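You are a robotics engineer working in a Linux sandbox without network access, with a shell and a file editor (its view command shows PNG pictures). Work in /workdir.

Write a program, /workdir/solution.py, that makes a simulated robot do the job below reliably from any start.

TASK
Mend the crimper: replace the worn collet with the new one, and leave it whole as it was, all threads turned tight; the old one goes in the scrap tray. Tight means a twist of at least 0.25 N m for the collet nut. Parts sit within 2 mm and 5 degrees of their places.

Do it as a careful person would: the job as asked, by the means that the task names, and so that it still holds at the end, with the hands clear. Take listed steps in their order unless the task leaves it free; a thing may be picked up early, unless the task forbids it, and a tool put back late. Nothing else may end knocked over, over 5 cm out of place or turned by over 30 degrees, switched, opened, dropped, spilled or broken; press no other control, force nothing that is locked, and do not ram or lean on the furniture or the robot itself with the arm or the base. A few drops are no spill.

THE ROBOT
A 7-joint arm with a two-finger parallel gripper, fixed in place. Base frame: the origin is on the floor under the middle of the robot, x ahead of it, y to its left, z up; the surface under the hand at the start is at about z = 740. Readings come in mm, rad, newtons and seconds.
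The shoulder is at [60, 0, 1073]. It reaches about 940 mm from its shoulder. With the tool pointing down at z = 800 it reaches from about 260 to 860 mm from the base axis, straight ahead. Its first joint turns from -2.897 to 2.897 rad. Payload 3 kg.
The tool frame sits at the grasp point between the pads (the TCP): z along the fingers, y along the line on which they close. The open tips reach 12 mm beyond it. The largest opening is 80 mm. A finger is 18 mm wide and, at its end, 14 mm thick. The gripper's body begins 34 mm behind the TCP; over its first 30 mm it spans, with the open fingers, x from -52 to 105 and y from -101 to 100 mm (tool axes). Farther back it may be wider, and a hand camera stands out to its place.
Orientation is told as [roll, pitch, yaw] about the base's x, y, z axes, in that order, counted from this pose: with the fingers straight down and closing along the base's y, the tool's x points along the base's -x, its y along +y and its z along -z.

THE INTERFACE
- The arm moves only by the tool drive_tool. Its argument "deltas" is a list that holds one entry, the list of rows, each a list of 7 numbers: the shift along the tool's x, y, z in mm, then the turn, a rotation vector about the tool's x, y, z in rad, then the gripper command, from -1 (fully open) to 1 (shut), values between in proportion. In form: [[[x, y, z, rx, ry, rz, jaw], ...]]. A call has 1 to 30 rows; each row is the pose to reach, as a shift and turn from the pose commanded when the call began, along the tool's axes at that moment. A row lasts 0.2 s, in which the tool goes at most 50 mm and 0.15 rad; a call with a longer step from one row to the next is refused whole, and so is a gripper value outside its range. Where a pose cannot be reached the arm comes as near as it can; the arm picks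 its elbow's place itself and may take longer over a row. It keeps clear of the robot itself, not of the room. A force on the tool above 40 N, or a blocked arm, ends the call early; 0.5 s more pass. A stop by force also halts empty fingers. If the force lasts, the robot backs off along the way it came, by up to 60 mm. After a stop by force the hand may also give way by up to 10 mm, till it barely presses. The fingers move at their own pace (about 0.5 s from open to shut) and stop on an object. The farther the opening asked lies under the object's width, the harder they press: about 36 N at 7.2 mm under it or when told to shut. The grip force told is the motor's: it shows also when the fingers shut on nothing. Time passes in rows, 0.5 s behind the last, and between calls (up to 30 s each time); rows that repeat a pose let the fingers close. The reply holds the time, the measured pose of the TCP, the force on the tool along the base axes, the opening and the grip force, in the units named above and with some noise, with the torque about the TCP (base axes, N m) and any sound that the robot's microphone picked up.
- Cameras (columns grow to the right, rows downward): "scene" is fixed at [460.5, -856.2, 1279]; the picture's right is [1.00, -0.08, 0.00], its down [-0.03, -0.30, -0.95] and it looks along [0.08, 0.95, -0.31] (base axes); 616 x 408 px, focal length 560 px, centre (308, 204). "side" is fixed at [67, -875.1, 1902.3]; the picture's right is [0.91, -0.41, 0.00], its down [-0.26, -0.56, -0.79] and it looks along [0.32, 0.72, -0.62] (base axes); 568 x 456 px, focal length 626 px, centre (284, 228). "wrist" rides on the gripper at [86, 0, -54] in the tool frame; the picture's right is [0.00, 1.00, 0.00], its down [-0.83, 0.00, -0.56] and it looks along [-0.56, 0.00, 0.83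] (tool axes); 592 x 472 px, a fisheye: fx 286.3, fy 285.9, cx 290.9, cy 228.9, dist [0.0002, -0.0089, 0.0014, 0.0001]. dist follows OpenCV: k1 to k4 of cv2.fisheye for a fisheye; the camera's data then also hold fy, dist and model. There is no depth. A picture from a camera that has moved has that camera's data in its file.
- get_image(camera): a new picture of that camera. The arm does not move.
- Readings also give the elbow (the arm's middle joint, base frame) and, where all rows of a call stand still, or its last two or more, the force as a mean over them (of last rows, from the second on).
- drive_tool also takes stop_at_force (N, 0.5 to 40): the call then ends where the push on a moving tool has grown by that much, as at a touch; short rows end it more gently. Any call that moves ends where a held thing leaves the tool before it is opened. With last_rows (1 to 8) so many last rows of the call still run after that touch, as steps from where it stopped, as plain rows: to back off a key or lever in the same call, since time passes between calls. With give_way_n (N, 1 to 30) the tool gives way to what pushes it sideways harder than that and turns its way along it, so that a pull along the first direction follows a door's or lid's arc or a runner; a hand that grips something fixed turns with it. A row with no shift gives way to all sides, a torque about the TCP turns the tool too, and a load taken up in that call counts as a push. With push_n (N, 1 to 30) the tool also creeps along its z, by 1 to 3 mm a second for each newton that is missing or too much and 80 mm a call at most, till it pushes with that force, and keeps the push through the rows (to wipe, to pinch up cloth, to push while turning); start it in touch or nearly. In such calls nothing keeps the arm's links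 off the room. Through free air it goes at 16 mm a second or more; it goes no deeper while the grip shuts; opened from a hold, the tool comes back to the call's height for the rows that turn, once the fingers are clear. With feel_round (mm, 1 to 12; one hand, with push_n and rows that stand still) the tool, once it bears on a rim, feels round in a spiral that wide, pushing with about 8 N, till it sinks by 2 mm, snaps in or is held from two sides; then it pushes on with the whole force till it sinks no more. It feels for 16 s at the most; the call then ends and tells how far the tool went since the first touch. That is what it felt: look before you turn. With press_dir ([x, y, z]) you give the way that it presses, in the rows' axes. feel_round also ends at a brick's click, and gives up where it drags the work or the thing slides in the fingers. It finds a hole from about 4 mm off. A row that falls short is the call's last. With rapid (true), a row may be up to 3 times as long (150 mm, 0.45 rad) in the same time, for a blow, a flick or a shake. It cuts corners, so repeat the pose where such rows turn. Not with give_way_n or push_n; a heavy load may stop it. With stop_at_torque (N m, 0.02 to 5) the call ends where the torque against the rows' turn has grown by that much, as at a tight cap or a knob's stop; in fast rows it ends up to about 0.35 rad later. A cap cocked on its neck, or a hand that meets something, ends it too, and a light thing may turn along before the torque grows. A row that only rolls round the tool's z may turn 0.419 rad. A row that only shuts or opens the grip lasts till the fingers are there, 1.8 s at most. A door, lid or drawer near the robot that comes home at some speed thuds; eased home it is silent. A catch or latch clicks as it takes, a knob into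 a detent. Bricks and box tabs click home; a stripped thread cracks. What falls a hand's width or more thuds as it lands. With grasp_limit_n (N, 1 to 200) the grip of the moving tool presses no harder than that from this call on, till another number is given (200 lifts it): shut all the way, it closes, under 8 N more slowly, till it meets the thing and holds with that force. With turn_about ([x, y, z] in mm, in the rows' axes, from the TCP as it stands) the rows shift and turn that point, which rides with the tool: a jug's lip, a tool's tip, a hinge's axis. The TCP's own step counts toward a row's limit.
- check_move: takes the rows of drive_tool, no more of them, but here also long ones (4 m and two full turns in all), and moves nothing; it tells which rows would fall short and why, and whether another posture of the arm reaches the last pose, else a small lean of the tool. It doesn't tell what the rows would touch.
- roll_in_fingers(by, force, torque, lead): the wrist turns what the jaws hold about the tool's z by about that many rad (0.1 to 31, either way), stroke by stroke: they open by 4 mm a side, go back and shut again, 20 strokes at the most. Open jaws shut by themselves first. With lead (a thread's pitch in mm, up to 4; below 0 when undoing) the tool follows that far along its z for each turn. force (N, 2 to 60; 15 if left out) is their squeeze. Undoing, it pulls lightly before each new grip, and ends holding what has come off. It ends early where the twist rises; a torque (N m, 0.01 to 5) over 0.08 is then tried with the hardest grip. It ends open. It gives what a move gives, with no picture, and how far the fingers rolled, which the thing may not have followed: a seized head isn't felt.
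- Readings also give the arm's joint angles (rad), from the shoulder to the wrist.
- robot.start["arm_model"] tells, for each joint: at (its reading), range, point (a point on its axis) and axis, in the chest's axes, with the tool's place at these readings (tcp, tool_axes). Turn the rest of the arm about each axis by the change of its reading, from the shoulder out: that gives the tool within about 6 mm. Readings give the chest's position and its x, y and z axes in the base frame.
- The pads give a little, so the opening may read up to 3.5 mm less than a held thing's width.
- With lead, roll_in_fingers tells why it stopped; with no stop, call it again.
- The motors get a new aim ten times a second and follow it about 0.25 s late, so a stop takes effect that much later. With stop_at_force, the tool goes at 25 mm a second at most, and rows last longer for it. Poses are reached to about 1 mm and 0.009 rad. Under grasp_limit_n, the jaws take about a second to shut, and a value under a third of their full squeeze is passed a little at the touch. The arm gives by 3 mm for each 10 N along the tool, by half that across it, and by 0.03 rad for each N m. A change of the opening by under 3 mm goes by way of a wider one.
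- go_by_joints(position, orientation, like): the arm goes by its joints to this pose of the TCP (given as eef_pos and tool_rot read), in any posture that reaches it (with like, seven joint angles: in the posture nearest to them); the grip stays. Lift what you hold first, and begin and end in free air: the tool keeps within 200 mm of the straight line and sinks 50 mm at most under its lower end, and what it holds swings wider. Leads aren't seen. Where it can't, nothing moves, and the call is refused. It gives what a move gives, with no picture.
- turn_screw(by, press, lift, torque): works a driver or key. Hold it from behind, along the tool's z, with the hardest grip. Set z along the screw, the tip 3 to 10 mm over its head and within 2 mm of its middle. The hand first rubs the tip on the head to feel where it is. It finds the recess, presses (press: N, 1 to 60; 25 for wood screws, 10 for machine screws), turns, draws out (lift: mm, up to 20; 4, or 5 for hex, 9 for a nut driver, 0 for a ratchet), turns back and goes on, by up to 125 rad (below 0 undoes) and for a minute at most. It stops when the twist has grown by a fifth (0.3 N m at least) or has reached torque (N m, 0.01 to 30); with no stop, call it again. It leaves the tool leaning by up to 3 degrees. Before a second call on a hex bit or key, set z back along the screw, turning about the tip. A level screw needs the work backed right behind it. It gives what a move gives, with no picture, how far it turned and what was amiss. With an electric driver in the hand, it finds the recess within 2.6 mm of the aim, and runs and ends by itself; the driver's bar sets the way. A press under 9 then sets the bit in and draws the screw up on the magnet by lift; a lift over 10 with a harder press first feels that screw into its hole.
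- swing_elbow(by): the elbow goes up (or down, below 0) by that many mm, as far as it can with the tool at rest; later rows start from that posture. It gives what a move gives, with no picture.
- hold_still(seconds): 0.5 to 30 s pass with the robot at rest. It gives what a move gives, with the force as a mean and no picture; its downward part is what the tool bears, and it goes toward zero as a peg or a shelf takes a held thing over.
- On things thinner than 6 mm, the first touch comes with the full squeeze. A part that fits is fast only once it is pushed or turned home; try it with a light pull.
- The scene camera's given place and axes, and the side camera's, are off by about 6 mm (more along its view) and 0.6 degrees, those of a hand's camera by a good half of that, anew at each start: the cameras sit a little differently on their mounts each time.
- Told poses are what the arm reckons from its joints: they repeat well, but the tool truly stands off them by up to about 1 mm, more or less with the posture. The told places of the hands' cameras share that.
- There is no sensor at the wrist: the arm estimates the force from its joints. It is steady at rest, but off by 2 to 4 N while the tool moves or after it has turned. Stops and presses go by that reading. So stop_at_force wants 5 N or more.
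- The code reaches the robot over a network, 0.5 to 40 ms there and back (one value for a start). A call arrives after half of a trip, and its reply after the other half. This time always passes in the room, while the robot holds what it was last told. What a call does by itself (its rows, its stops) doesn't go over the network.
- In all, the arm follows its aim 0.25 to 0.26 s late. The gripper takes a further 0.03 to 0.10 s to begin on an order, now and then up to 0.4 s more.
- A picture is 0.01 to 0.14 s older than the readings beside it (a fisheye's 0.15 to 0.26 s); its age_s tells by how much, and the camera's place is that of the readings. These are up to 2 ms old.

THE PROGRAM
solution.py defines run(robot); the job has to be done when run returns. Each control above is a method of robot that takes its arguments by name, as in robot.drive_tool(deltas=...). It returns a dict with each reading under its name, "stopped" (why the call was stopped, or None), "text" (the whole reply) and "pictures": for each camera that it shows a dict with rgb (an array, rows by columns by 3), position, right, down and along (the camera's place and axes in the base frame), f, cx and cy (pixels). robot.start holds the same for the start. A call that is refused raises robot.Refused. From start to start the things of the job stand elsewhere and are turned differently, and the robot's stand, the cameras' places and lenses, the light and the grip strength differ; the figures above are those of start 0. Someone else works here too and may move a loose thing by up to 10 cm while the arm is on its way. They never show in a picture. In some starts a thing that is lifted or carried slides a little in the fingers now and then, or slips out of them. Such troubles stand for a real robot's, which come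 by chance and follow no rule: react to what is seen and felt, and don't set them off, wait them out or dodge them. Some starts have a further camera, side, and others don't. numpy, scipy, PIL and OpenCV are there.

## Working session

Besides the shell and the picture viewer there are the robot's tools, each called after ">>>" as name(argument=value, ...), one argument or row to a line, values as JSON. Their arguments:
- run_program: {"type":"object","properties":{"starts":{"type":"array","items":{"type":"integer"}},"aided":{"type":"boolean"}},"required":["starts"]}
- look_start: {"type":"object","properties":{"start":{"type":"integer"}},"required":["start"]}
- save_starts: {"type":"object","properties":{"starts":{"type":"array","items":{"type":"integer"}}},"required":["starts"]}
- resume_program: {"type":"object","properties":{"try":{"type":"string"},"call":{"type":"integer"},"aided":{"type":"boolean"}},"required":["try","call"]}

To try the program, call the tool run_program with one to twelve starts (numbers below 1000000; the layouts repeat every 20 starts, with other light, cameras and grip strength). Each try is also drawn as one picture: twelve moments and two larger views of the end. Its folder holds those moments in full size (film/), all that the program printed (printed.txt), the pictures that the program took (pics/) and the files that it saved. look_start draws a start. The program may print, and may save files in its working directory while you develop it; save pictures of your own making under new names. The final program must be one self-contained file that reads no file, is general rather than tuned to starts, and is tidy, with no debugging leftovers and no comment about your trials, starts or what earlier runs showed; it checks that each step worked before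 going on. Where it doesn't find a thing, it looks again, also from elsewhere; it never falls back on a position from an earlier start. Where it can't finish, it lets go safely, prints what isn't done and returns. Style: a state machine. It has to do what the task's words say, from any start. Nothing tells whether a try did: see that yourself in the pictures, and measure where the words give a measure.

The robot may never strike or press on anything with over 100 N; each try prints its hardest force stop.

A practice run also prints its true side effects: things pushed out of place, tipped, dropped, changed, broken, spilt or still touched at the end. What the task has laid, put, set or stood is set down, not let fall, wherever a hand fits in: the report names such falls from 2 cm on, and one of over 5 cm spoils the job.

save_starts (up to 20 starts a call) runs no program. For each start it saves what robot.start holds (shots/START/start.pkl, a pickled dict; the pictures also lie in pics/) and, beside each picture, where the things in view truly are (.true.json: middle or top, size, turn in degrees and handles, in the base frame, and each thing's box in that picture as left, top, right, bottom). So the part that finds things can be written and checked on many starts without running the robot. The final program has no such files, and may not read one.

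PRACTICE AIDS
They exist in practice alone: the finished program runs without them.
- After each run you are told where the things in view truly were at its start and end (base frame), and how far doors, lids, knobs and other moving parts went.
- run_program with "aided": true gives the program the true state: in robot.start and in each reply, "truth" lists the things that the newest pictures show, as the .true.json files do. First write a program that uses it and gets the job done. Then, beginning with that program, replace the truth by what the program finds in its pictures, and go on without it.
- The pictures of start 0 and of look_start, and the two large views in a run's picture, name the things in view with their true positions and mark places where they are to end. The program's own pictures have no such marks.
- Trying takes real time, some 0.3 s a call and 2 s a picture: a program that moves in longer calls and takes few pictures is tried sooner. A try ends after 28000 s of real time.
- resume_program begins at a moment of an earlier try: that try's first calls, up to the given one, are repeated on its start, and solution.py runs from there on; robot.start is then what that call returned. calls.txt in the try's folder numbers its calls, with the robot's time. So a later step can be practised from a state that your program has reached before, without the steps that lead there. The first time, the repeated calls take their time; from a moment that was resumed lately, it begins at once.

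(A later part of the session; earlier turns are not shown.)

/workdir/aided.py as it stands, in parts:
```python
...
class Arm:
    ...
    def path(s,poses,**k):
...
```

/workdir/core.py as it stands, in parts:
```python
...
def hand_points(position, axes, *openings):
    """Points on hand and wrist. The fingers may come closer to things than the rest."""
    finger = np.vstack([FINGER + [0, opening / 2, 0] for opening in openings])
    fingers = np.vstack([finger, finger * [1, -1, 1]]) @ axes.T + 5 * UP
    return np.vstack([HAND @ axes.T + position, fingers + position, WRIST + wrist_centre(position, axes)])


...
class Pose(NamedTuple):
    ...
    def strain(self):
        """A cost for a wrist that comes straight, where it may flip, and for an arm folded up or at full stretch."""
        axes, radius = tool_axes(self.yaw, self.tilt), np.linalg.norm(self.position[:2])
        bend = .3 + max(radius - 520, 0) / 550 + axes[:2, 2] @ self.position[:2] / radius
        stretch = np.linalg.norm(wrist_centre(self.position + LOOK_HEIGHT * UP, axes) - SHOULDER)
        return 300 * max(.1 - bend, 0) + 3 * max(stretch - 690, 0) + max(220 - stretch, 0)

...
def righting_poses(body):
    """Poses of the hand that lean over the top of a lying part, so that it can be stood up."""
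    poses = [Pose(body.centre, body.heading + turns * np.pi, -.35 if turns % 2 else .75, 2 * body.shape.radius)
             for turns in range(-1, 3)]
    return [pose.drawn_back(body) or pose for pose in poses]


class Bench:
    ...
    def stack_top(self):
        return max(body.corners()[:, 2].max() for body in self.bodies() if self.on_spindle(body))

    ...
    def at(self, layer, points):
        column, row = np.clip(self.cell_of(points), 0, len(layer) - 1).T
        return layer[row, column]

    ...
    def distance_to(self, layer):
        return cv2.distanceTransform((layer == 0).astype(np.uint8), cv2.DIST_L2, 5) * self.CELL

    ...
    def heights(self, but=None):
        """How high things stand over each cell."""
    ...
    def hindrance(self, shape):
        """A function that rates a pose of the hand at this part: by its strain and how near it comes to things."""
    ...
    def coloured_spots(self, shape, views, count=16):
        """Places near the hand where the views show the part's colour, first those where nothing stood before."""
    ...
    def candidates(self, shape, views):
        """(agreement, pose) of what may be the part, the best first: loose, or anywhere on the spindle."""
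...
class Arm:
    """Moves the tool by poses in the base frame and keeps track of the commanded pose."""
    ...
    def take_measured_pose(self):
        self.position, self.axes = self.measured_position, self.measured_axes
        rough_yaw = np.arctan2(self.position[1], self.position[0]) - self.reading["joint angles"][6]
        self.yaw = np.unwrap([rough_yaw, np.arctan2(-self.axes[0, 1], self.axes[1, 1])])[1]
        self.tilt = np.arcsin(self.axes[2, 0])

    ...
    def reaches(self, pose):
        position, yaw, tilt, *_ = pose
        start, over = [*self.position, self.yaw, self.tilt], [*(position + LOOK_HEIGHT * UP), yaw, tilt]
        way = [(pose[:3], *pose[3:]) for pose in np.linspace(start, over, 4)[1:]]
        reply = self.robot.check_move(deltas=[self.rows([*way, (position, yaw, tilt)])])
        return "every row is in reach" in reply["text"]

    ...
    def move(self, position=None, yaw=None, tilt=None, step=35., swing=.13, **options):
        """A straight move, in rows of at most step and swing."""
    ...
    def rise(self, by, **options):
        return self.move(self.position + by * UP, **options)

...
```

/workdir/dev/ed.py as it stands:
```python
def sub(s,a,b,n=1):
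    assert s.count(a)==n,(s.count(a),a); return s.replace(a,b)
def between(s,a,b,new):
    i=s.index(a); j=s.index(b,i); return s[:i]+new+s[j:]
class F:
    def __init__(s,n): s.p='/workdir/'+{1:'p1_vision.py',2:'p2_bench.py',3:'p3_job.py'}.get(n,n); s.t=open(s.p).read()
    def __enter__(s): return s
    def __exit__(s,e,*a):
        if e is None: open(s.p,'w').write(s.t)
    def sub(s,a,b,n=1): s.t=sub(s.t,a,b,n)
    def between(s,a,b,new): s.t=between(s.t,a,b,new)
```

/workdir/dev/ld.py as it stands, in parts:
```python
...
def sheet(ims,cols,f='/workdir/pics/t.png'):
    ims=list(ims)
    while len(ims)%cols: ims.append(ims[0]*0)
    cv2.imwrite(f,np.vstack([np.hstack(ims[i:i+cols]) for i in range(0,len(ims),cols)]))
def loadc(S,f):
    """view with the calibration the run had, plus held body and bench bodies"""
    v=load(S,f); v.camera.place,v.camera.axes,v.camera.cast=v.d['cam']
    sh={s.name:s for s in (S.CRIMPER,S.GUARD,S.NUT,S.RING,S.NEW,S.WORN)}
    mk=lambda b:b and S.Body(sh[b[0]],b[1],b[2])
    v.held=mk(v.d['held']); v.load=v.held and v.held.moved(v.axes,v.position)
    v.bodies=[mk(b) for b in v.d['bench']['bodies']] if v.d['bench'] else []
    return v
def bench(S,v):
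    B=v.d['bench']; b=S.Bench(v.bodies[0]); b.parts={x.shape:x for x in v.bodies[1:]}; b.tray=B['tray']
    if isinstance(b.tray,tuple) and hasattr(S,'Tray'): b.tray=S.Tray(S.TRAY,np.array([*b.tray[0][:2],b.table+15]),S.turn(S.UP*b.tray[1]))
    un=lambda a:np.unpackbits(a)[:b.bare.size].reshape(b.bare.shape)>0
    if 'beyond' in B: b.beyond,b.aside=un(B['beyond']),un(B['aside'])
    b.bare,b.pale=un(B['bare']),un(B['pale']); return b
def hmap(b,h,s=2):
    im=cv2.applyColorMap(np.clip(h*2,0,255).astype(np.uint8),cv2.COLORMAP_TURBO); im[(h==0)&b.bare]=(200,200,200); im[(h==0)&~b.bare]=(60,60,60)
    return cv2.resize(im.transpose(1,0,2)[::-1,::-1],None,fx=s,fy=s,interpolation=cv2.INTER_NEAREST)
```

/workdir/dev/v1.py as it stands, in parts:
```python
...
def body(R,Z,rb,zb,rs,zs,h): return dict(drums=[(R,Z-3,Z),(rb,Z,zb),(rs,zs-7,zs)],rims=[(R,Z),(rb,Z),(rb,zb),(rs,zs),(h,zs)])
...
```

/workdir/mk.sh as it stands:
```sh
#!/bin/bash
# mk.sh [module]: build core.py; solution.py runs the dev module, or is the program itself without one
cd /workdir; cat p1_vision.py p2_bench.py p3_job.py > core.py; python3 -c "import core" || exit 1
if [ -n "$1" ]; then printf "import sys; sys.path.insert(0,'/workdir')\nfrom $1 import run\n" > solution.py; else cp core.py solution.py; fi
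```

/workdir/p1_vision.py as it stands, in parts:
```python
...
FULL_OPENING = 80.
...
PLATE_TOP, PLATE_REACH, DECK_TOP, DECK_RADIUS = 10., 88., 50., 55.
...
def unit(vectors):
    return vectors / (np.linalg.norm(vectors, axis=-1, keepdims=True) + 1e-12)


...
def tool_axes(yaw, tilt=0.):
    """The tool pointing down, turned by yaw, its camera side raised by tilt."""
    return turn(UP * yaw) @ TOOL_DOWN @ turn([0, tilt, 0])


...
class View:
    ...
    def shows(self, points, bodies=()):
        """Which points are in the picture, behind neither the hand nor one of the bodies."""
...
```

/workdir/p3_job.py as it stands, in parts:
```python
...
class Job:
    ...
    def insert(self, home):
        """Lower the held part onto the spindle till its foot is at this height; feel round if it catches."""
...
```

```bash
cd /workdir && cat solution.py && grep -n "MATCH" p1_vision.py p3_job.py | head -20 && ls runs | tail -8 && grep -n -v "^Done" runs/044_start17/log.txt | sed -n '18,90p' | cut -c1-190
```

```text
import sys; sys.path.insert(0,'/workdir')
from droptest import run
p1_vision.py:25:GOOD_MATCH = .3        # least agreement of a model with a picture where the thing is expected
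p1_vision.py:26:FAINT_MATCH = .22      # in the shade of the tray
p1_vision.py:27:SURE_MATCH = .53       # and anywhere else
p3_job.py:216:                if agreement(fitted(guard, [far], [], (5, 5, 5, 1e-4, 1e-4, 1e-4)), [far], []) < GOOD_MATCH:
p3_job.py:223:                if min(agreement(guard, [near], []), agreement(crimper, [near], [guard])) > GOOD_MATCH:
p3_job.py:245:        if min(agreement(guard, [view], []) for view in views) < GOOD_MATCH:
p3_job.py:281:                if views is at_hand and score > SURE_MATCH and bench.on_table(body):
p3_job.py:284:                if score < GOOD_MATCH:
p3_job.py:289:            if score > GOOD_MATCH / 2 and is_there(body):
p3_job.py:312:        return agreement(body, views, others) > SURE_MATCH and bench.has_room_for(body) and self.confirm(body)
p3_job.py:332:        if agreement(bench.parts[shape], views, others) < GOOD_MATCH:
p3_job.py:352:            if score > FAINT_MATCH and bench.tray.holds(body.centre) and body.bottom < bench.table + TRAY_FLOOR + 4:
p3_job.py:389:        if agreement(body, [view], []) > GOOD_MATCH:
042_start8
043_start14
044_start1
044_start10
044_start12
044_start17
044_start4
044_start7
21:    touch True foot [431.82 270.62 739.66] lean 0.00 yaw -0.00 tilt 0.00 t 208.1
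22:  #19 locate thrust ring [431.76 270.21 745.65] lean 0.00 0.88 err [-0.24 -0.79 -0.35] true tilt 0
24:  #20 locate worn collet [559.66 269.97 819.65] lean 0.00 0.59 err [-0.34 -0.03 -0.35] true tilt 0
25:    take [0.44 0.   9.45] [-0.  0. -1.] o 19.0 yaw 0.00 tilt 0.00
26:  #21 hold [0.23 0.05 9.45] 0.000 0.62 err [-0.13  0.27 -0.85] true tilt 0
27:    touch True foot [629.67 426.11 743.45] lean 0.00 yaw -0.00 tilt -0.00 t 236.1
28:  #22 candidates [('0.70', [630.0, 426.0, 762.0]), ('0.70', [630.0, 426.0, 762.0]), ('0.40', [626.0, 426.0, 762.0])]
29:  #22 tray holds True err [-0.2   0.29 -1.05] true tilt 0
31:  #23 locate new collet [490.9  390.37 758.65] lean 0.00 0.78 err [-0.1  -0.63 -0.35] true tilt 0
32:    take [-0.22  0.    9.25] [ 0.  0. -1.] o 19.0 yaw -0.20 tilt 0.00
33:    ! thud  [543.0, 300.0, 868.5] o 33.1 t 257.0
34:DROP new collet [543.  300.  868.5]
35:Setback (fit the new collet): the new collet slipped out of the fingers
36:  #25 candidates [('0.64', [510.0, 402.0, 748.0]), ('0.64', [510.0, 402.0, 748.0]), ('0.64', [510.0, 402.0, 748.0])]
37:  #28 inspect [510.28 401.58 747.83] [0.7  0.71 0.03] True
38:  #28 search new collet [510.12 400.42 749.63] [0.71 0.7  0.01] err [ 0.12 -0.58 -0.37] true tilt 90
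39:  #28 locate new collet [510.12 400.42 749.63] lean 1.56 0.68 err [ 0.12 -0.58 -0.37] true tilt 90
40:  #29 locate new collet [509.88 400.26 749.63] lean 1.56 0.64 err [-0.12 -0.74 -0.37] true tilt 90
41:    take [0.17 0.   6.41] [-0.97 -0.   -0.25] o 19.0 yaw 0.78 tilt 0.25
42:  #30 hold [-0.33  0.1   6.4 ] -1.317 0.76 err [ 0.33 -0.5  -0.88] true tilt 90
43:    touch True foot [409.13 399.24 749.26] lean 1.57 yaw -0.00 tilt 0.25 t 324.8
44:  #31 locate new collet [427.72 401.53 749.55] lean 1.57 0.75 err [ 0.72 -0.47 -0.45] true tilt 90
45:    take [-0.33  0.    4.05] [-1. -0. -0.] o 18.6 yaw 0.01 tilt 0.00
46:  #32 hold [-0.55  0.03  4.04] -1.567 0.68 err [ 0.44 -0.08 -0.64] true tilt 90
47:    touch True foot [400.14 410.48 749.54] lean 1.57 yaw -0.00 tilt 0.00 t 362.1
48:  #33 locate new collet [419.08 411.98 749.55] lean 1.57 0.81 err [ 0.08 -0.02 -0.45] true tilt 90
49:    take [-0.29  0.    6.21] [-0.97 -0.    0.24] o 19.0 yaw 0.00 tilt -0.25
50:  #34 hold [-1.05  0.03  6.19] -1.817 0.78 err [ 0.13 -0.32 -0.25] true tilt 90
51:    touch True foot [400.13 410.22 749.55] lean 1.57 yaw -0.00 tilt -0.25 t 399.1
52:  #35 locate new collet [418.95 412.48 749.55] lean 1.57 0.73 err [-0.05 -0.52 -0.45] true tilt 90
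53:    take [0.16 0.   7.16] [ 0.92 -0.   -0.39] o 19.0 yaw 3.14 tilt -0.40
54:  #36 hold [0.07 0.05 7.15] 1.170 0.75 err [-0.21 -0.24 -0.32] true tilt 16
55:    touch True foot [446.67 374.3  742.09] lean 0.27 yaw 2.00 tilt 0.90 t 435.6
56:Setback (fit the new collet): the new collet doesn't stand
57:  #37 locate new collet [445.68 379.26 758.65] lean 0.00 0.75 err [-0.32 -0.74 -0.35] true tilt 0
58:    take [-0.32  0.    8.45] [ 0.01 -0.   -1.  ] o 19.0 yaw -0.00 tilt 0.00
59:  #38 hold [-0.46  0.06  8.45] 0.005 0.61 err [-0.28  0.27 -0.35] true tilt 0
60:    touch True foot [560.12 269.99 800.65] lean 0.00 yaw 0.00 tilt 0.01 t 464.1
61:  #39 locate new collet [560.18 269.62 819.65] lean 0.00 0.67 err [ 0.18 -0.38 -0.35] true tilt 0
63:  #40 locate thrust ring [431.58 270.39 745.65] lean 0.00 0.87 err [-0.42 -0.61 -0.35] true tilt 0
64:    take [-0.03  0.    8.75] [ 0.01  0.   -1.  ] o 29.3 yaw -0.00 tilt 0.00
65:  #41 hold [-0.7  -0.03  8.74] 0.005 0.73 err [ 0.45 -0.31 -0.44] true tilt 0
66:    touch True foot [560.76 269.91 824.36] lean 0.00 yaw 0.00 tilt 0.01 t 491.2
67:  #42 locate thrust ring [560.1  270.03 830.65] lean 0.00 0.86 err [ 0.1   0.03 -0.35] true tilt 0
69:  #43 locate collet nut [464.7  141.02 756.15] lean 0.00 0.80 err [-0.3   0.02  0.15] true tilt 0
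70:  #44 locate collet nut [464.73 141.06 756.15] lean 0.00 0.81 err [-0.27  0.06  0.15] true tilt 0
71:    take [0.15 0.   4.75] [ 0.01  0.   -1.  ] o 42.6 yaw -0.00 tilt 0.00
72:  #45 hold [-0.21  0.05  4.72] 0.005 0.85 err [ 0.49  0.36 -0.62] true tilt 0
73:    touch True foot [559.75 269.89 813.18] lean 0.00 yaw 0.00 tilt 0.01 t 521.6
74:  #46 locate collet nut [560.16 269.96 829.13] lean 0.00 0.83 err [ 0.16 -0.04 -0.87] true tilt 0
75:    roll 17.802 None [560.4, 270.4, 832.1] [0.004, 0.002, -1.859] 
76:    roll 2.513 the twist at the wrist rose to the torque asked for [558.7, 269.3, 831.4] [0.0, 0.005, 0.407] 
77:Twist on the collet nut: 0.38 N m
78:  #47 locate collet nut [560.16 269.65 823.98] lean 0.00 0.79 err [ 0.16 -0.35 -0.02] true tilt 0
80:  #48 locate finger guard [563.31 122.54 768.65] lean 0.00 0.86 err [ 0.31 -0.46 -0.35] true tilt 0
81:    take [ 0.22  0.   12.85] [-0. -0. -1.] o 58.1 yaw -0.00 tilt 0.00
82:  #49 hold [-0.02  0.09 12.81] -0.003 0.85 err [ 0.65 -0.28 -0.61] true tilt 0
83:    ! snap stopped in row 21: the force on the tool changed by as much as was asked; the commanded po [560.5, 269.6, 831.4] o 58.1 t 707.4
84:    touch True foot [560.53 269.62 789.59] lean 0.00 yaw 0.00 tilt -0.00 t 707.4
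85:  #50 locate finger guard [560.16 269.64 818.65] lean 0.00 0.83 err [ 0.16 -0.36 -0.35] true tilt 0
87:  #51 candidates [('0.72', [629.0, 426.0, 762.0]), ('0.72', [630.0, 426.0, 762.0]), ('0.54', [624.0, 426.0, 761.0])]
88:  #51 tray holds True err [-0.51  0.29 -0.52] true tilt 0
89:  #52 locate finger guard [560.19 269.77 818.65] lean 0.00 0.84 err [ 0.19 -0.23 -0.35] true tilt 0
```

```bash
cd /workdir && grep -n -v "^Done" runs/044_start10/log.txt | sed -n '18,100p' | cut -c1-190
```

```text
21:    touch True foot [430.82 218.9  738.99] lean 0.00 yaw -0.00 tilt 0.00 t 207.9
22:  #19 locate thrust ring [430.88 219.   745.08] lean 0.00 0.87 err [-0.12 -1.   -0.92] true tilt 0
24:  #20 locate worn collet [558.67 218.81 819.08] lean 0.00 0.67 err [-1.33 -1.19 -0.92] true tilt 0
25:    take [0.01 0.   9.22] [ 0. -0. -1.] o 18.9 yaw 0.00 tilt 0.00
26:DROP worn collet [601.4 312.3 867.7]
27:Setback (put the worn collet in the scrap tray): the worn collet slipped out of the fingers
28:  #21 candidates [('0.00', [557.0, 217.0, 819.0])]
29:  #21 tray holds False False
30:  #23 candidates [('0.42', [558.0, 177.0, 799.0]), ('0.41', [557.0, 112.0, 759.0]), ('0.40', [557.0, 96.0, 759.0])]
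31:  #25 inspect [558.14 176.88 798.97] [0.03 0.99 0.11] False
32:  #27 inspect [557.08 112.35 758.9 ] [-0.02 -0.01 -1.  ] False
33:  #29 inspect [556.84  96.48 758.63] [-0.    0.08  1.  ] False
34:  #31 candidates [('0.38', [669.0, 187.0, 748.0]), ('0.38', [669.0, 189.0, 749.0]), ('0.37', [670.0, 245.0, 749.0])]
35:  #33 inspect [668.65 187.13 748.33] [-1.    0.04  0.03] False
36:  #35 inspect [670.36 244.83 748.87] [-0.9  -0.43  0.04] False
37:  #37 inspect [655.47 241.27 758.66] [-0.93 -0.37  0.03] False
38:  #40 inspect [559.81 218.35 818.16] [0.06 0.01 1.  ] True
39:  #40 search worn collet [558.64 218.89 819.08] [-0. -0.  1.] err [-1.36 -1.11 -0.92] true tilt 0
40:  #40 locate worn collet [558.64 218.89 819.08] lean 0.00 0.70 err [-1.36 -1.11 -0.92] true tilt 0
41:    take [0.96 0.   8.72] [ 0. -0. -1.] o 18.9 yaw 0.00 tilt 0.00
42:DROP worn collet [603.2 312.6 866.9]
43:Setback (put the worn collet in the scrap tray): the worn collet slipped out of the fingers
44:  #41 candidates [('0.00', [557.0, 217.0, 819.0])]
45:  #41 tray holds False False
46:  #43 candidates [('0.25', [560.0, 187.0, 799.0]), ('0.25', [558.0, 176.0, 800.0]), ('0.19', [556.0, 110.0, 749.0])]
47:  #45 candidates [('0.28', [593.0, 241.0, 799.0]), ('0.24', [666.0, 189.0, 750.0]), ('0.24', [666.0, 189.0, 750.0])]
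48:  #47 candidates [('0.40', [559.0, 217.0, 828.0]), ('0.32', [566.0, 266.0, 808.0]), ('0.30', [568.0, 264.0, 807.0])]
49:  #49 inspect [558.94 217.14 828.21] [-0.09 -0.01  1.  ] False
50:  #51 inspect [566.35 266.37 807.75] [-0.05 -0.04 -1.  ] False
51:  #53 candidates [('0.38', [570.0, 186.0, 799.0]), ('0.34', [569.0, 183.0, 800.0]), ('0.33', [566.0, 179.0, 799.0])]
52:  #55 inspect [570.18 186.33 798.8 ] [ 0.22  0.98 -0.02] False
53:  #57 inspect [577.66 102.71 750.24] [-0.56  0.83  0.04] False
54:  #59 candidates [('0.20', [554.0, 242.0, 799.0]), ('0.13', [554.0, 225.0, 798.0]), ('0.11', [559.0, 219.0, 819.0])]
55:  #61 candidates [('0.29', [563.0, 217.0, 833.0]), ('0.29', [581.0, 249.0, 798.0]), ('0.10', [586.0, 243.0, 800.0])]
56:  #63 candidates [('0.40', [593.0, 186.0, 800.0]), ('0.31', [595.0, 185.0, 801.0]), ('0.31', [599.0, 195.0, 800.0])]
57:  #65 inspect [592.54 185.63 800.48] [-0.34 -0.94  0.07] False
58:  #67 inspect [581.47 249.4  797.91] [-1.   -0.06  0.05] False
59:  #69 inspect [587.2  124.79 759.2 ] [ 0.25  0.96 -0.07] False
60:  #71 inspect [578.66 289.18 800.24] [1.   0.01 0.01] False
61:  #73 inspect [603.6  204.08 797.99] [0.52 0.86 0.02] False
62:Setback (put the worn collet in the scrap tray): the worn collet wasn't found
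63:  #74 candidates [('0.69', [760.0, 183.0, 749.0]), ('0.69', [759.0, 184.0, 749.0]), ('0.69', [760.0, 184.0, 749.0])]
64:  #74 tray holds False False
65:  #76 candidates [('0.73', [758.0, 185.0, 749.0]), ('0.73', [758.0, 185.0, 749.0]), ('0.63', [760.0, 185.0, 749.0])]
66:  #79 inspect [758.14 185.19 748.87] [ 0.29 -0.96  0.03] True
67:  #79 search worn collet [759.5  185.74 747.97] [ 0.29 -0.96  0.  ] err [-0.5  -1.26 -2.03] true tilt 90
68:  #79 locate worn collet [759.5  185.74 747.97] lean 1.57 0.65 err [-0.5  -1.26 -2.03] true tilt 90
69:    take [0.54 0.   8.89] [0. 1. 0.] o 37.5 yaw 3.44 tilt 0.60
70:  #80 hold [1.34 0.06 8.9 ] 1.916 0.64 err [-0.28 -2.25 -1.39] true tilt 90
71:    touch True foot [649.9  366.08 753.07] lean 1.57 yaw 1.20 tilt 0.00 t 632.7
72:  #81 candidates [('0.65', [632.0, 374.0, 753.0]), ('0.46', [646.0, 369.0, 753.0]), ('0.44', [644.0, 369.0, 753.0])]
73:  #81 tray holds True err [-0.71 -1.42 -1.07] true tilt 90
75:  #82 locate new collet [560.85  56.03 758.08] lean 0.00 0.69 err [-1.15 -0.97 -0.92] true tilt 0
76:    take [-0.53  0.    8.92] [-0. -0. -1.] o 18.9 yaw -0.00 tilt 0.00
77:    ! thud  [559.4, 154.2, 867.5] o 33.0 t 655.6
78:DROP new collet [559.4 154.2 867.5]
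79:Setback (fit the new collet): the new collet slipped out of the fingers
80:  #84 candidates [('0.79', [564.0, 62.0, 758.0]), ('0.79', [564.0, 62.0, 758.0]), ('0.79', [564.0, 62.0, 758.0])]
81:  #87 inspect [564.19  61.62 757.67] [0. 0. 1.] True
82:  #87 search new collet [564.88  61.4  756.84] [0.01 0.   1.  ] err [-1.12 -1.6  -2.16] true tilt 0
83:  #87 locate new collet [564.88  61.4  756.84] lean 0.01 0.67 err [-1.12 -1.6  -2.16] true tilt 0
84:    take [0.2  0.   8.96] [-0.  0. -1.] o 18.9 yaw -0.00 tilt 0.00
85:    ! thud  [565.1, 61.7, 867.4] o 7.8 t 692.8
86:    !  stopped in row 4: the held thing left the tool; the commanded pose is now the measured one [562.1, 119.9, 866.6] o 0.0 t 693.9
87:Setback (fit the new collet): the new collet slipped out of the fingers
88:  #89 candidates [('0.81', [565.0, 62.0, 757.0]), ('0.81', [565.0, 62.0, 757.0]), ('0.61', [563.0, 62.0, 757.0])]
89:  #92 inspect [564.62  61.67 757.4 ] [-0.  0.  1.] True
90:  #92 search new collet [564.54  61.51 757.07] [0.01 0.01 1.  ] err [-1.46 -1.49 -1.93] true tilt 0
91:  #92 locate new collet [564.54  61.51 757.07] lean 0.01 0.68 err [-1.46 -1.49 -1.93] true tilt 0
92:    take [1.24 0.   9.49] [-0.01  0.   -1.  ] o 18.9 yaw -0.00 tilt 0.00
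93:  #93 hold [ 2.49 -0.06 10.57] 0.009 0.74 err [-1.91 -0.87 -0.69] true tilt 0
94:    touch True foot [558.68 218.27 813.46] lean 0.00 yaw 0.00 tilt 0.01 t 737.0
95:  #94 hold [ 2.57 -0.06 10.56] 0.009 0.74 err [-2.08 -1.58  0.16] true tilt 1
96:    touch True foot [558.5  218.47 800.86] lean 0.00 yaw 0.00 tilt 0.01 t 744.8
97:  #95 locate new collet [558.87 219.11 819.08] lean 0.00 0.65 err [-1.13 -0.89 -0.92] true tilt 0
99:  #96 locate thrust ring [430.65 218.94 745.08] lean 0.00 0.86 err [-0.35 -1.06 -0.92] true tilt 0
100:    take [2.32 0.   8.5 ] [-0. -0. -1.] o 29.1 yaw -0.00 tilt 0.00
101:  #97 hold [2.01 0.1  8.49] -0.003 0.81 err [-1.   -1.3  -0.89] true tilt 0
102:    touch True foot [559.2  218.28 823.81] lean 0.00 yaw 0.00 tilt -0.00 t 772.4
103:  #98 locate thrust ring [558.53 218.1  830.08] lean 0.00 0.90 err [-1.47 -0.9  -0.92] true tilt 0
105:  #99 locate collet nut [481.52  84.07 755.58] lean 0.00 0.75 err [-0.48 -0.93 -0.42] true tilt 0
106:  #100 locate collet nut [481.55  84.09 755.58] lean 0.00 0.77 err [-0.45 -0.91 -0.42] true tilt 0
107:    take [1.2 0.  5.3] [-0. -0. -1.] o 42.0 yaw -0.00 tilt 0.00
```

```bash
cd /workdir && cat dev/ld.py && cat dev/s2.py | head -40 && ls runs/044_start17 | sed -n '55,80p' | tr '\n' ' '
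```

```text
import sys,pickle,glob,json; sys.path.insert(0,'/workdir')
import numpy as np, cv2
np.set_printoptions(precision=2,suppress=True,linewidth=200)
def load(S,f,cam=None):
    d=pickle.load(open(f[:-4]+'.pkl','rb')); rgb=cv2.imread(f[:-4]+'.png')[:,:,::-1]; r=d['last']
    P=np.array(r['eef_pos'],float); R=S.Rotation.from_euler('xyz',r['tool_rot']).as_matrix()@S.TOOL_DOWN
    cam=cam or S.Camera(d['pic'],P,R); v=S.View(cam,rgb,P,R,r['opening']); v.rgb=rgb; v.truth={t['name']:t for t in d['truth'] or []}; v.f=f; v.d=d
    return v
def start(S,s):
    r=pickle.load(open(f'/workdir/shots/{s}/start.pkl','rb')); p=r['pictures']['wrist']
    P=np.array(r['eef_pos'],float); R=S.Rotation.from_euler('xyz',r['tool_rot']).as_matrix()@S.TOOL_DOWN
    v=S.View(S.Camera(p,P,R),p['rgb'],P,R,80); v.rgb=p['rgb']; v.truth={t['name']:t for f in glob.glob(f'/workdir/shots/{s}/pics/*.true.json') for t in json.load(open(f))['things']}
    return v
def draw(v,bodies,s=1,at=None,half=70):
    if at is None: box=(0,0,592,472)
    else:
        u=np.clip(v.project(at).astype(int),half,[592-half,472-half]); box=(u[0]-half,u[1]-half,u[0]+half,u[1]+half)
    im=cv2.resize((255*(v.rgb[box[1]:box[3],box[0]:box[2],::-1]/255.)**.7).astype(np.uint8),None,fx=s,fy=s,interpolation=cv2.INTER_CUBIC)
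    for b in bodies:
        for u,w in v.outline(b,bodies)[1]: cv2.circle(im,(int((u-box[0]+.5)*s),int((w-box[1]+.5)*s)),1 if s>1.5 else 0,(0,255,0),-1)
    return im
def sheet(ims,cols,f='/workdir/pics/t.png'):
    ims=list(ims)
    while len(ims)%cols: ims.append(ims[0]*0)
    cv2.imwrite(f,np.vstack([np.hstack(ims[i:i+cols]) for i in range(0,len(ims),cols)]))
def loadc(S,f):
    """view with the calibration the run had, plus held body and bench bodies"""
    v=load(S,f); v.camera.place,v.camera.axes,v.camera.cast=v.d['cam']
    sh={s.name:s for s in (S.CRIMPER,S.GUARD,S.NUT,S.RING,S.NEW,S.WORN)}
    mk=lambda b:b and S.Body(sh[b[0]],b[1],b[2])
    v.held=mk(v.d['held']); v.load=v.held and v.held.moved(v.axes,v.position)
    v.bodies=[mk(b) for b in v.d['bench']['bodies']] if v.d['bench'] else []
    return v
def bench(S,v):
    B=v.d['bench']; b=S.Bench(v.bodies[0]); b.parts={x.shape:x for x in v.bodies[1:]}; b.tray=B['tray']
    if isinstance(b.tray,tuple) and hasattr(S,'Tray'): b.tray=S.Tray(S.TRAY,np.array([*b.tray[0][:2],b.table+15]),S.turn(S.UP*b.tray[1]))
    un=lambda a:np.unpackbits(a)[:b.bare.size].reshape(b.bare.shape)>0
    if 'beyond' in B: b.beyond,b.aside=un(B['beyond']),un(B['aside'])
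    b.bare,b.pale=un(B['bare']),un(B['pale']); return b
def hmap(b,h,s=2):
    im=cv2.applyColorMap(np.clip(h*2,0,255).astype(np.uint8),cv2.COLORMAP_TURBO); im[(h==0)&b.bare]=(200,200,200); im[(h==0)&~b.bare]=(60,60,60)
    return cv2.resize(im.transpose(1,0,2)[::-1,::-1],None,fx=s,fy=s,interpolation=cv2.INTER_NEAREST)
import sys,re; sys.path.insert(0,'/workdir/dev')
from ld import *; import core as S
from multiprocessing import Pool
def one(a):
    run,n,c,ax=a
    n-=bool(glob.glob(f'{run}/x_{n:03d}_confirm.png')); fs=[glob.glob(f'{run}/x_{k:03d}_inspect.png') for k in (n-1,n)]
    if not all(fs): return
    vs=[loadc(S,f[0]) for f in fs]; v=vs[1]
    if v.d['bench']['bare'].size*8<89000: S.WORK_RADIUS=400.
    else: S.WORK_RADIUS=450.
    b=bench(S,v); miss=[s for s in (S.GUARD,S.NUT,S.RING,S.NEW,S.WORN) if s not in b.parts]
    if len(miss)!=1: return
    sh=miss[0]; ax=S.unit(np.array(ax)); x=S.unit(np.cross(ax,[.3,.5,.8])); g=S.Body(sh,np.array(c),np.c_[x,np.cross(ax,x),ax])
    others=b.bodies()
    resting=[p for l in b.supports(g.centre[:2]) for p in S.resting_poses(sh,g.centre,l,24)]
    gs=[g,*S.best_shifts([g,*resting],vs,others,S.level_shifts(12,1),5)]
    fd=[S.fitted(p,vs,others,(4,4,4,.2,.2,.2),reaches=(6,4,3,2,2)) for p in gs]
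    body=max(fd,key=lambda x:S.agreement(x,vs,others))
    if not b.has_room_for(body): return
    t={**vs[0].truth,**v.truth}.get(sh.name); err=np.linalg.norm(body.centre-t['centre']) if t else 999
    return run.split('/')[-1],n,sh.name,S.agreement(body,vs,others),[S.agreement(body,[w],others) for w in vs],err,body.centre-[*b.spindle,b.table],body.lean,body.corners()[:,2].min()-b.table
jobs=[]
for run in sorted(glob.glob(sys.argv[1])):
    try: L=open(run+'/log.txt').read()
    except: continue
    for m in re.finditer(r'#(\d+) inspect \[(.*?)\] \[(.*?)\]',L): jobs.append((run,int(m[1]),list(map(float,m[2].split())),list(map(float,m[3].split()))))
R=[r for r in Pool(8).map(one,jobs) if r]
print('true',np.sort([r[3] for r in R if r[5]<6]))
print('true min single',np.sort([min(r[4]) for r in R if r[5]<6])[:15])
for r in sorted(R,key=lambda r:-r[3]):
    if r[5]>=6 and r[3]>.40 or r[5]<6 and r[3]<.56: print(r[0],r[1],r[2],'%.2f'%r[3],np.array(r[4]),'err %.0f'%r[5],np.round(r[6]),'lean %.2f low %.0f'%r[7:])
x_024_lookouts.png x_025_lookouts.pkl x_025_lookouts.png x_026_inspect.pkl x_026_inspect.png x_027_inspect.pkl x_027_inspect.png x_028_confirm.pkl x_028_confirm.png x_029_confirm.pkl x_029_confirm.png x_030_set_down.pkl x_030_set_down.png x_031_confirm.pkl x_031_confirm.png x_032_set_down.pkl x_032_set_down.png x_033_confirm.pkl x_033_confirm.png x_034_set_down.pkl x_034_set_down.png x_035_confirm.pkl x_035_confirm.png x_036_set_down.pkl x_036_set_down.png x_037_confirm.pkl 
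```

```bash
cd /workdir && cat > dev/s4.py <<'E'
import sys; sys.path.insert(0,'/workdir/dev')
from ld import *; import core as S
ims=[]
for n in (29,31,33,35):
    v=loadc(S,f'runs/044_start17/x_{n:03d}_confirm.png'); b=bench(S,v); body=b.parts[S.NEW]; h=b.hindrance(S.NEW)
    print(n,body.centre,'heading %.2f'%body.heading)
    H=b.heights(S.NEW)
    for p in S.righting_poses(body):
        pts=S.hand_points(p.position,S.tool_axes(p.yaw,p.tilt),p.span+2,p.width); c=pts[:,2]-b.table-b.at(H,pts)
        print('   yaw %.2f tilt %.2f'%(p.yaw,p.tilt),p.position,'cost %.0f strain %.0f'%(h(p),p.strain()),'worst',pts[c.argmin()],'%.1f'%c.min())
    ims.append(hmap(b,H,2)[100:500,100:500])
sheet(ims,2)
E
python3 dev/s4.py
```

```text
29 [510.12 400.42 749.63] heading 0.78
   yaw -2.36 tilt -0.35 [511.76 402.05 755.97] cost inf strain 0 worst [598.59 471.11 751.9 ] -17.7
   yaw 0.78 tilt 0.75 [514.69 404.94 756.53] cost 443 strain 70 worst [623.07 382.48 745.96] -23.7
   yaw 3.92 tilt -0.35 [511.76 402.05 755.97] cost 290 strain 0 worst [598.59 471.11 751.9 ] -17.7
   yaw 7.06 tilt 0.75 [514.69 404.94 756.53] cost inf strain 70 worst [623.07 382.48 745.96] -23.7
31 [428.13 399.3  749.55] heading 0.00
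   yaw -3.14 tilt -0.35 [430.49 399.3  756.01] cost inf strain 0 worst [434.86 388.42 746.65] 7.0
   yaw 0.00 tilt 0.75 [434.66 399.32 756.57] cost 391 strain 53 worst [518.   298.57 769.41] -19.9
   yaw 3.14 tilt -0.35 [430.49 399.3  756.01] cost 0 strain 0 worst [434.86 388.42 746.65] 7.0
   yaw 6.29 tilt 0.75 [434.66 399.32 756.57] cost inf strain 53 worst [518.   298.57 769.41] -19.9
33 [419.14 410.52 749.55] heading 0.00
   yaw -3.14 tilt -0.35 [421.5  410.52 756.01] cost inf strain 0 worst [425.86 399.63 746.65] 7.0
   yaw 0.00 tilt 0.75 [425.68 410.53 756.57] cost 217 strain 49 worst [519.82 309.72 781.12] -8.2
   yaw 3.14 tilt -0.35 [421.5  410.52 756.01] cost 0 strain 0 worst [425.86 399.63 746.65] 7.0
   yaw 6.29 tilt 0.75 [425.68 410.53 756.57] cost inf strain 49 worst [519.82 309.72 781.12] -8.2
35 [419.13 410.36 749.55] heading 0.01
   yaw -3.13 tilt -0.35 [421.49 410.38 756.01] cost inf strain 0 worst [425.91 399.51 746.65] 7.0
   yaw 0.01 tilt 0.75 [425.66 410.41 756.57] cost 218 strain 49 worst [520.36 310.12 781.12] -8.2
   yaw 3.15 tilt -0.35 [421.49 410.38 756.01] cost 0 strain 0 worst [425.91 399.51 746.65] 7.0
   yaw 6.29 tilt 0.75 [425.66 410.41 756.57] cost inf strain 49 worst [520.36 310.12 781.12] -8.2
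```

```bash
cd /workdir && ls runs/044_start17 | grep -v "^x_"; grep -n "check_move" runs/044_start17/calls.txt | sed -n '12,60p' | cut -c1-260
```

```text
calls.txt
film
film.png
log.txt
pics
printed.txt
solution.py
204:204 284.7 s check_move
205:205 284.8 s check_move
209:209 290.2 s check_move
213:213 295.6 s check_move
219:219 315.2 s check_move
228:228 328.0 s check_move
229:229 328.0 s check_move
234:234 332.1 s check_move
235:235 332.1 s check_move
241:241 353.7 s check_move
250:250 365.1 s check_move
251:251 365.1 s check_move
256:256 369.2 s check_move
257:257 369.3 s check_move
263:263 390.9 s check_move
272:272 402.6 s check_move
273:273 402.6 s check_move
274:274 402.6 s check_move
279:279 408.7 s check_move
285:285 424.7 s check_move
295:295 439.8 s check_move
300:300 446.6 s check_move
319:319 469.4 s check_move
324:324 473.7 s check_move
343:343 496.7 s check_move
348:348 501.4 s check_move
351:351 503.1 s check_move
416:416 682.2 s check_move
421:421 686.8 s check_move
```

```bash
cd /workdir && sed -n '224,230p' runs/044_start17/calls.txt && cat > exp11.py <<'E'
import sys; sys.path.insert(0,'/workdir')
import numpy as np, core as S
def run(robot):
    arm=S.Arm(robot); print(arm.position,arm.yaw,arm.tilt,robot.start['joint angles'])
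    position,yaw,tilt=np.array([430.5,399.3,756]),3.14,-.35
    for n in (4,8,28):
        start, over = [*arm.position, arm.yaw, arm.tilt], [*(position + 50 * S.UP), yaw, tilt]
        way = [(p[:3], *p[3:]) for p in np.linspace(start, over, n)[1:]]
        rows=arm.rows([*way,(position,yaw,tilt)])
        print(np.round(rows[-3:],2)); print(n,robot.check_move(deltas=[rows])['text'][:500])
    for yaw in (2.6,2.8,3.0,3.1,3.2,3.4,3.8):
        print(yaw,arm.reaches((position,yaw,tilt)))
E
printf "import sys; sys.path.insert(0,'/workdir')\nfrom exp11 import run\n" > solution.py
```

```text
224 321.8 s drive_tool
225 324.8 s drive_tool
226 325.9 s drive_tool
227 327.4 s drive_tool
228 328.0 s check_move
229 328.0 s check_move
230 329.0 s drive_tool
```

>>> resume_program(
  try="runs/044_start17",
  call=227,
  aided=true,
)

```text
start 17: the program ran to its end; ended at 328 s after 10 calls; force stops 0; side effects: none; picture: runs/045_start17/film.png
truly, at the start (base frame, mm): new collet middle [491.0, 391.0, 759.0], turned 156.0 degrees; collet nut middle [560.0, 270.0, 824.0], turned -90.0 degrees; finger guard middle [560.0, 270.0, 819.0], turned -90.0 degrees; worn collet middle [560.0, 270.0, 820.0], turned -90.0 degrees; scrap top [630.0, 425.0, 744.0], turned -90.0 degrees; red plug middle [559.0, -102.0, 746.0], turned -90.0 degrees; green plug middle [559.0, -158.0, 746.0], turned -90.0 degrees; red plug middle [559.0, -18.0, 746.0], turned -90.0 degrees; green plug middle [559.0, -242.0, 746.0], turned -90.0 degrees; red air hose middle [443.0, -60.0, 743.0]; green air hose middle [443.0, -200.0, 743.0]
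truly, at the end (base frame, mm): new collet middle [427.0, 402.0, 750.0], turned 90.0 degrees; thrust ring middle [432.0, 271.0, 746.0], turned -90.0 degrees; collet nut middle [465.0, 141.0, 756.0], turned -128.0 degrees; finger guard middle [563.0, 123.0, 769.0], turned -90.0 degrees; worn collet middle [630.0, 426.0, 763.0], turned -90.0 degrees; scrap top [630.0, 425.0, 744.0], turned -90.0 degrees; scrap tray middle [630.0, 425.0, 755.0], turned -90.0 degrees; leaflet middle [834.0, 232.0, 873.0], turned -97.0 degrees; red plug middle [559.0, -18.0, 746.0], turned -90.0 degrees
[429.6 398.7 805.1] 0.004498683199569445 0.252 [0.658, 0.51, 0.129, 2.093, 0.168, 0.731, 0.637]
[[-4.300e-01  4.000e-01 -7.300e-01  1.100e-01 -2.400e-01 -2.100e+00
  -1.000e+00]
 [-6.500e-01  5.900e-01 -1.100e+00 -1.500e-01 -1.000e-02 -3.130e+00
  -1.000e+00]
 [-1.312e+01  6.900e-01  4.732e+01 -1.500e-01 -1.000e-02 -3.130e+00
  -1.000e+00]]
4 every row is in reach
[[-5.600e-01  5.100e-01 -9.400e-01 -2.000e-02 -1.600e-01 -2.700e+00
  -1.000e+00]
 [-6.500e-01  5.900e-01 -1.100e+00 -1.500e-01 -1.000e-02 -3.130e+00
  -1.000e+00]
 [-1.312e+01  6.900e-01  4.732e+01 -1.500e-01 -1.000e-02 -3.130e+00
  -1.000e+00]]
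8 every row is in reach
[[-6.300e-01  5.700e-01 -1.060e+00 -1.100e-01 -6.000e-02 -3.020e+00
  -1.000e+00]
 [-6.500e-01  5.900e-01 -1.100e+00 -1.500e-01 -1.000e-02 -3.130e+00
  -1.000e+00]
 [-1.312e+01  6.900e-01  4.732e+01 -1.500e-01 -1.000e-02 -3.130e+00
  -1.000e+00]]
28 every row is in reach
2.6 True
2.8 True
3.0 True
3.1 True
3.2 False
3.4 False
3.8 False
```

```bash
cd /workdir && cat > exp11.py <<'E'
import sys; sys.path.insert(0,'/workdir')
import numpy as np, core as S
def run(robot):
    arm=S.Arm(robot)
    position,tilt=np.array([430.5,399.3,756]),-.35
    for yaw in (3.3,3.8):
      for n in (4,8,28):
        start, over = [*arm.position, arm.yaw, arm.tilt], [*(position + 50 * S.UP), yaw, tilt]
        way = [(p[:3], *p[3:]) for p in np.linspace(start, over, n)[1:]]
        rows=np.array(arm.rows([*way,(position,yaw,tilt)]))
        print(yaw,n,'plain',robot.check_move(deltas=[rows.tolist()])['text'][:260])
        for i in range(1,len(rows)):
            r=rows[i,3:6]; alt=r-2*np.pi*S.unit(r)
            if np.linalg.norm(alt-rows[i-1,3:6])<np.linalg.norm(r-rows[i-1,3:6]): rows[i,3:6]=alt
        print(yaw,n,'unwrapped',robot.check_move(deltas=[rows.tolist()])['text'][:260])
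E
cat solution.py
```

```text
import sys; sys.path.insert(0,'/workdir')
from exp11 import run
```

>>> resume_program(
  try="runs/044_start17",
  call=227,
  aided=true,
)

```text
start 17: the program ran to its end; ended at 328 s after 12 calls; force stops 0; side effects: none; picture: runs/046_start17/film.png
truly, at the start (base frame, mm): new collet middle [491.0, 391.0, 759.0], turned 156.0 degrees; collet nut middle [560.0, 270.0, 824.0], turned -90.0 degrees; finger guard middle [560.0, 270.0, 819.0], turned -90.0 degrees; worn collet middle [560.0, 270.0, 820.0], turned -90.0 degrees; scrap top [630.0, 425.0, 744.0], turned -90.0 degrees; red plug middle [559.0, -102.0, 746.0], turned -90.0 degrees; green plug middle [559.0, -158.0, 746.0], turned -90.0 degrees; red plug middle [559.0, -18.0, 746.0], turned -90.0 degrees; green plug middle [559.0, -242.0, 746.0], turned -90.0 degrees; red air hose middle [443.0, -60.0, 743.0]; green air hose middle [443.0, -200.0, 743.0]
truly, at the end (base frame, mm): new collet middle [427.0, 402.0, 750.0], turned 90.0 degrees; thrust ring middle [432.0, 271.0, 746.0], turned -90.0 degrees; collet nut middle [465.0, 141.0, 756.0], turned -128.0 degrees; finger guard middle [563.0, 123.0, 769.0], turned -90.0 degrees; worn collet middle [630.0, 426.0, 763.0], turned -90.0 degrees; scrap top [630.0, 425.0, 744.0], turned -90.0 degrees; scrap tray middle [630.0, 425.0, 755.0], turned -90.0 degrees; leaflet middle [834.0, 232.0, 873.0], turned -97.0 degrees; red plug middle [559.0, -18.0, 746.0], turned -90.0 degrees
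3.3 4 plain would fall short: row 3, 4 (row 3: joint 2, 7 at its end (1 is at the shoulder); short by 1.0 mm and 0.942 rad; another posture of the arm reaches the last pose)
3.3 4 unwrapped every row is in reach
3.3 8 plain would fall short: row 7, 8 (row 7: joint 2, 7 at its end (1 is at the shoulder); short by 0.0 mm and 0.942 rad; another posture of the arm reaches the last pose)
3.3 8 unwrapped every row is in reach
3.3 28 plain would fall short: row 26, 27, 28 (row 26: joint 7 at its end (1 is at the shoulder); short by 2.0 mm and 1.03 rad; another posture of the arm reaches the last pose)
3.3 28 unwrapped every row is in reach
3.8 4 plain would fall short: row 3, 4 (row 3: joint 2, 7 at its end (1 is at the shoulder); short by 2.0 mm and 0.471 rad; another posture of the arm reaches the last pose)
3.8 4 unwrapped every row is in reach
3.8 8 plain would fall short: row 6, 7, 8 (row 6: joint 7 at its end (1 is at the shoulder); short by 1.0 mm and 0.977 rad; another posture of the arm reaches the last pose)
3.8 8 unwrapped every row is in reach
3.8 28 plain would fall short: row 23, 24, 25, 26, 27, 28 (row 23: joint 7 at its end (1 is at the shoulder); short by 0.0 mm and 0.977 rad; another posture of the arm reaches the last pose)
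3.8 28 unwrapped every row is in reach
```

```bash
cd /workdir && python3 - <<'E'
import sys; sys.path.insert(0,'dev')
from ed import F
with F(2) as f:
    f.between("    def rows(self, poses):","    def reaches(self, pose):",'''    def rows(self, poses):
        jaw, rows, turned = float(np.clip(1 - 2 * self.width / FULL_OPENING, -1, 1)), [], np.zeros(3)
        for position, yaw, tilt in poses:
            # Past half a turn the rotation vector has to go on growing, not flip.
            short = Rotation.from_matrix(self.axes.T @ tool_axes(yaw, tilt)).as_rotvec()
            turned = min(short, short - 2 * np.pi * unit(short), key=lambda way: np.linalg.norm(way - turned))
            rows.append([*((position - self.position) @ self.axes).tolist(), *turned.tolist(), jaw])
        return rows

''')
E
./mk.sh exp11; cat > exp11.py <<'E'
import sys; sys.path.insert(0,'/workdir')
import numpy as np, core as S
def run(robot):
    arm=S.Arm(robot); arm.width=60
    arm.rise(100)
    position,tilt=np.array([430.5,399.3,756]),-.35
    print([arm.reaches((position,y,tilt)) for y in (3.3,3.8,4.2)])
    for yaw,tilt in ((3.7,-.35),(-.9,.3),(2.8,.6),(-.8,0)):
        arm.move(None,yaw,tilt); y=arm.yaw; arm.take_measured_pose(); print(yaw,arm.yaw,arm.tilt,arm.position,arm.reading['joint angles'],arm.reading['time_s'])
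E
cat > dev/s5.py <<'E'
import sys; sys.path.insert(0,'/workdir/dev')
from ld import *; import core as S
ims=[]; T=np.array([760,185,749.])
for n in (42,44,46,52,58,60,62):
    vs=[loadc(S,glob.glob(f'runs/044_start10/x_{k:03d}_*.png')[0]) for k in (n,n+1)]; b=bench(S,vs[1]); H=b.heights(S.WORN)
    print(n,vs[0].f[-14:],vs[0].position,[v.truth.get('worn collet',{}).get('centre') for v in vs],[bool(v.shows(T[None])[0]) for v in vs],'h',b.at(H,T[None]),'dbare',b.at(b.distance_to(b.bare),T[None]),
       'spots',[i for i,s in enumerate(b.coloured_spots(S.WORN,vs,40)) if np.linalg.norm(s[:2]-T[:2])<20])
E
python3 dev/s5.py
```

```text
42 2_lookouts.png [632.  374.4 909.4] [[561.0, 227.0, 825.0], [561.0, 227.0, 825.0]] [True, True] h [0.] dbare [0.] spots []
44 4_lookouts.png [449.3 219.8 909.4] [[561.0, 227.0, 825.0], [561.0, 227.0, 825.0]] [True, False] h [0.] dbare [0.] spots []
46 6_lookouts.png [578.8  49.2 909.4] [[561.0, 227.0, 825.0], [561.0, 227.0, 825.0]] [True, True] h [0.] dbare [0.] spots []
52 2_lookouts.png [579.8 369.  909.2] [[561.0, 227.0, 825.0], [561.0, 227.0, 825.0]] [True, True] h [0.] dbare [0.] spots []
58 8_lookouts.png [659.6 219.4 909. ] [[561.0, 227.0, 825.0], [561.0, 227.0, 825.0]] [True, True] h [0.] dbare [0.] spots []
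60 0_lookouts.png [429.1  29.3 909.1] [[561.0, 227.0, 825.0], [561.0, 227.0, 825.0]] [True, True] h [0.] dbare [0.] spots []
62 2_lookouts.png [429.5 389.8 909.2] [[561.0, 227.0, 825.0], [561.0, 227.0, 825.0]] [True, True] h [0.] dbare [0.] spots []
```

>>> resume_program(
  try="runs/044_start17",
  call=227,
  aided=true,
)

```text
start 17: the program ran to its end; ended at 357 s after 9 calls; force stops 0; side effects: none; picture: runs/047_start17/film.png
truly, at the start (base frame, mm): new collet middle [491.0, 391.0, 759.0], turned 156.0 degrees; collet nut middle [560.0, 270.0, 824.0], turned -90.0 degrees; finger guard middle [560.0, 270.0, 819.0], turned -90.0 degrees; worn collet middle [560.0, 270.0, 820.0], turned -90.0 degrees; scrap top [630.0, 425.0, 744.0], turned -90.0 degrees; red plug middle [559.0, -102.0, 746.0], turned -90.0 degrees; green plug middle [559.0, -158.0, 746.0], turned -90.0 degrees; red plug middle [559.0, -18.0, 746.0], turned -90.0 degrees; green plug middle [559.0, -242.0, 746.0], turned -90.0 degrees; red air hose middle [443.0, -60.0, 743.0]; green air hose middle [443.0, -200.0, 743.0]
truly, at the end (base frame, mm): new collet middle [427.0, 402.0, 750.0], turned 90.0 degrees; thrust ring middle [432.0, 271.0, 746.0], turned -90.0 degrees; collet nut middle [465.0, 141.0, 756.0], turned -128.0 degrees; finger guard middle [563.0, 123.0, 769.0], turned -90.0 degrees; worn collet middle [630.0, 426.0, 763.0], turned -90.0 degrees; scrap top [630.0, 425.0, 744.0], turned -90.0 degrees; scrap tray middle [630.0, 425.0, 755.0], turned -90.0 degrees; leaflet middle [834.0, 232.0, 873.0], turned -97.0 degrees
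[True, True, True]
3.7 3.6991481613050383 -0.35299999999999987 [429.7 399.  905.8] [0.25, 0.456, 0.593, 1.944, -0.164, 1.161, -2.77] 335.4
-0.9 -0.9025910411325551 0.3 [430.  398.5 905.2] [0.642, 0.234, 0.126, 2.248, 0.438, 0.679, 1.321] 344.0
2.8 2.801 0.6 [429.5 398.4 905.2] [0.635, 0.236, 0.297, 2.283, -1.066, 0.745, -1.028] 350.6
-0.8 -0.8 0.0 [429.9 398.6 905.6] [0.763, 0.23, 0.059, 2.239, -0.021, 0.674, 1.637] 357.1
```

```bash
cd /workdir && python3 - <<'E'
import sys; sys.path.insert(0,'dev')
from ed import F
with F(2) as f:
    f.sub('''        levels += [DECK_TOP] * bool(20 < distance < DECK_RADIUS + 5)
''','''        if distance < DECK_RADIUS + 5:
            levels.append(DECK_TOP if distance > 20 else self.stack_top() - self.table)
''')
E
./mk.sh droptest; cat > dev/s5.py <<'E'
import sys; sys.path.insert(0,'/workdir/dev')
from ld import *; import core as S
for n in (42,44,46,52,58,60,62):
    vs=[loadc(S,glob.glob(f'runs/044_start10/x_{k:03d}_*.png')[0]) for k in (n,n+1)]; b=bench(S,vs[1])
    print(n,[('%.2f'%s,np.round(x.centre).tolist(),'%.1f'%x.lean) for s,x in b.candidates(S.WORN,vs)[:3]])
for n in (48,50,64,70,72,73,74):
    v=loadc(S,glob.glob(f'runs/044_start10/x_{n:03d}_*.png')[0]); print(n,v.position,v.truth.get('worn collet',{}).get('centre'))
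E
python3 dev/s5.py
```

```text
42 [('0.60', [560.0, 225.0, 823.0], '1.5'), ('0.55', [560.0, 227.0, 824.0], '1.5'), ('0.37', [559.0, 220.0, 823.0], '1.6')]
44 [('0.64', [561.0, 226.0, 823.0], '1.5'), ('0.64', [561.0, 226.0, 823.0], '1.5'), ('0.38', [558.0, 213.0, 823.0], '1.6')]
46 [('0.71', [561.0, 226.0, 824.0], '1.5'), ('0.71', [561.0, 226.0, 825.0], '1.5'), ('0.48', [559.0, 214.0, 823.0], '1.7')]
52 [('0.74', [560.0, 227.0, 824.0], '1.5'), ('0.74', [560.0, 227.0, 824.0], '1.5'), ('0.52', [558.0, 214.0, 823.0], '1.7')]
58 [('0.67', [560.0, 227.0, 823.0], '1.5'), ('0.67', [560.0, 227.0, 823.0], '1.5'), ('0.42', [558.0, 214.0, 822.0], '1.6')]
60 [('0.59', [563.0, 229.0, 823.0], '1.5'), ('0.59', [563.0, 229.0, 823.0], '1.5'), ('0.59', [563.0, 229.0, 823.0], '1.5')]
62 [('0.61', [560.0, 225.0, 824.0], '1.5'), ('0.60', [560.0, 225.0, 824.0], '1.5'), ('0.48', [560.0, 225.0, 823.0], '1.5')]
48 [558.8 217.2 888.2] [561.0, 227.0, 825.0]
50 [565.8 266.5 867.8] [561.0, 227.0, 825.0]
64 [592.3 185.6 860.7] [561.0, 227.0, 825.0]
70 [578.4 289.1 859.9] [760.0, 187.0, 750.0]
72 [603.2 204.4 858.1] [760.0, 187.0, 750.0]
73 [603.5 204.2 858.2] [760.0, 187.0, 750.0]
74 [630.9 373.5 849.6] [760.0, 187.0, 750.0]
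```

```bash
cd /workdir && echo '{"seed":11,"max":2,"each":1,"p":{"worn collet":0.4,"new collet":0.4,"collet nut":0.35,"thrust ring":0.35,"finger guard":0.3}}' > drop.json && ./mk.sh droptest
```

```text
(no output)
```

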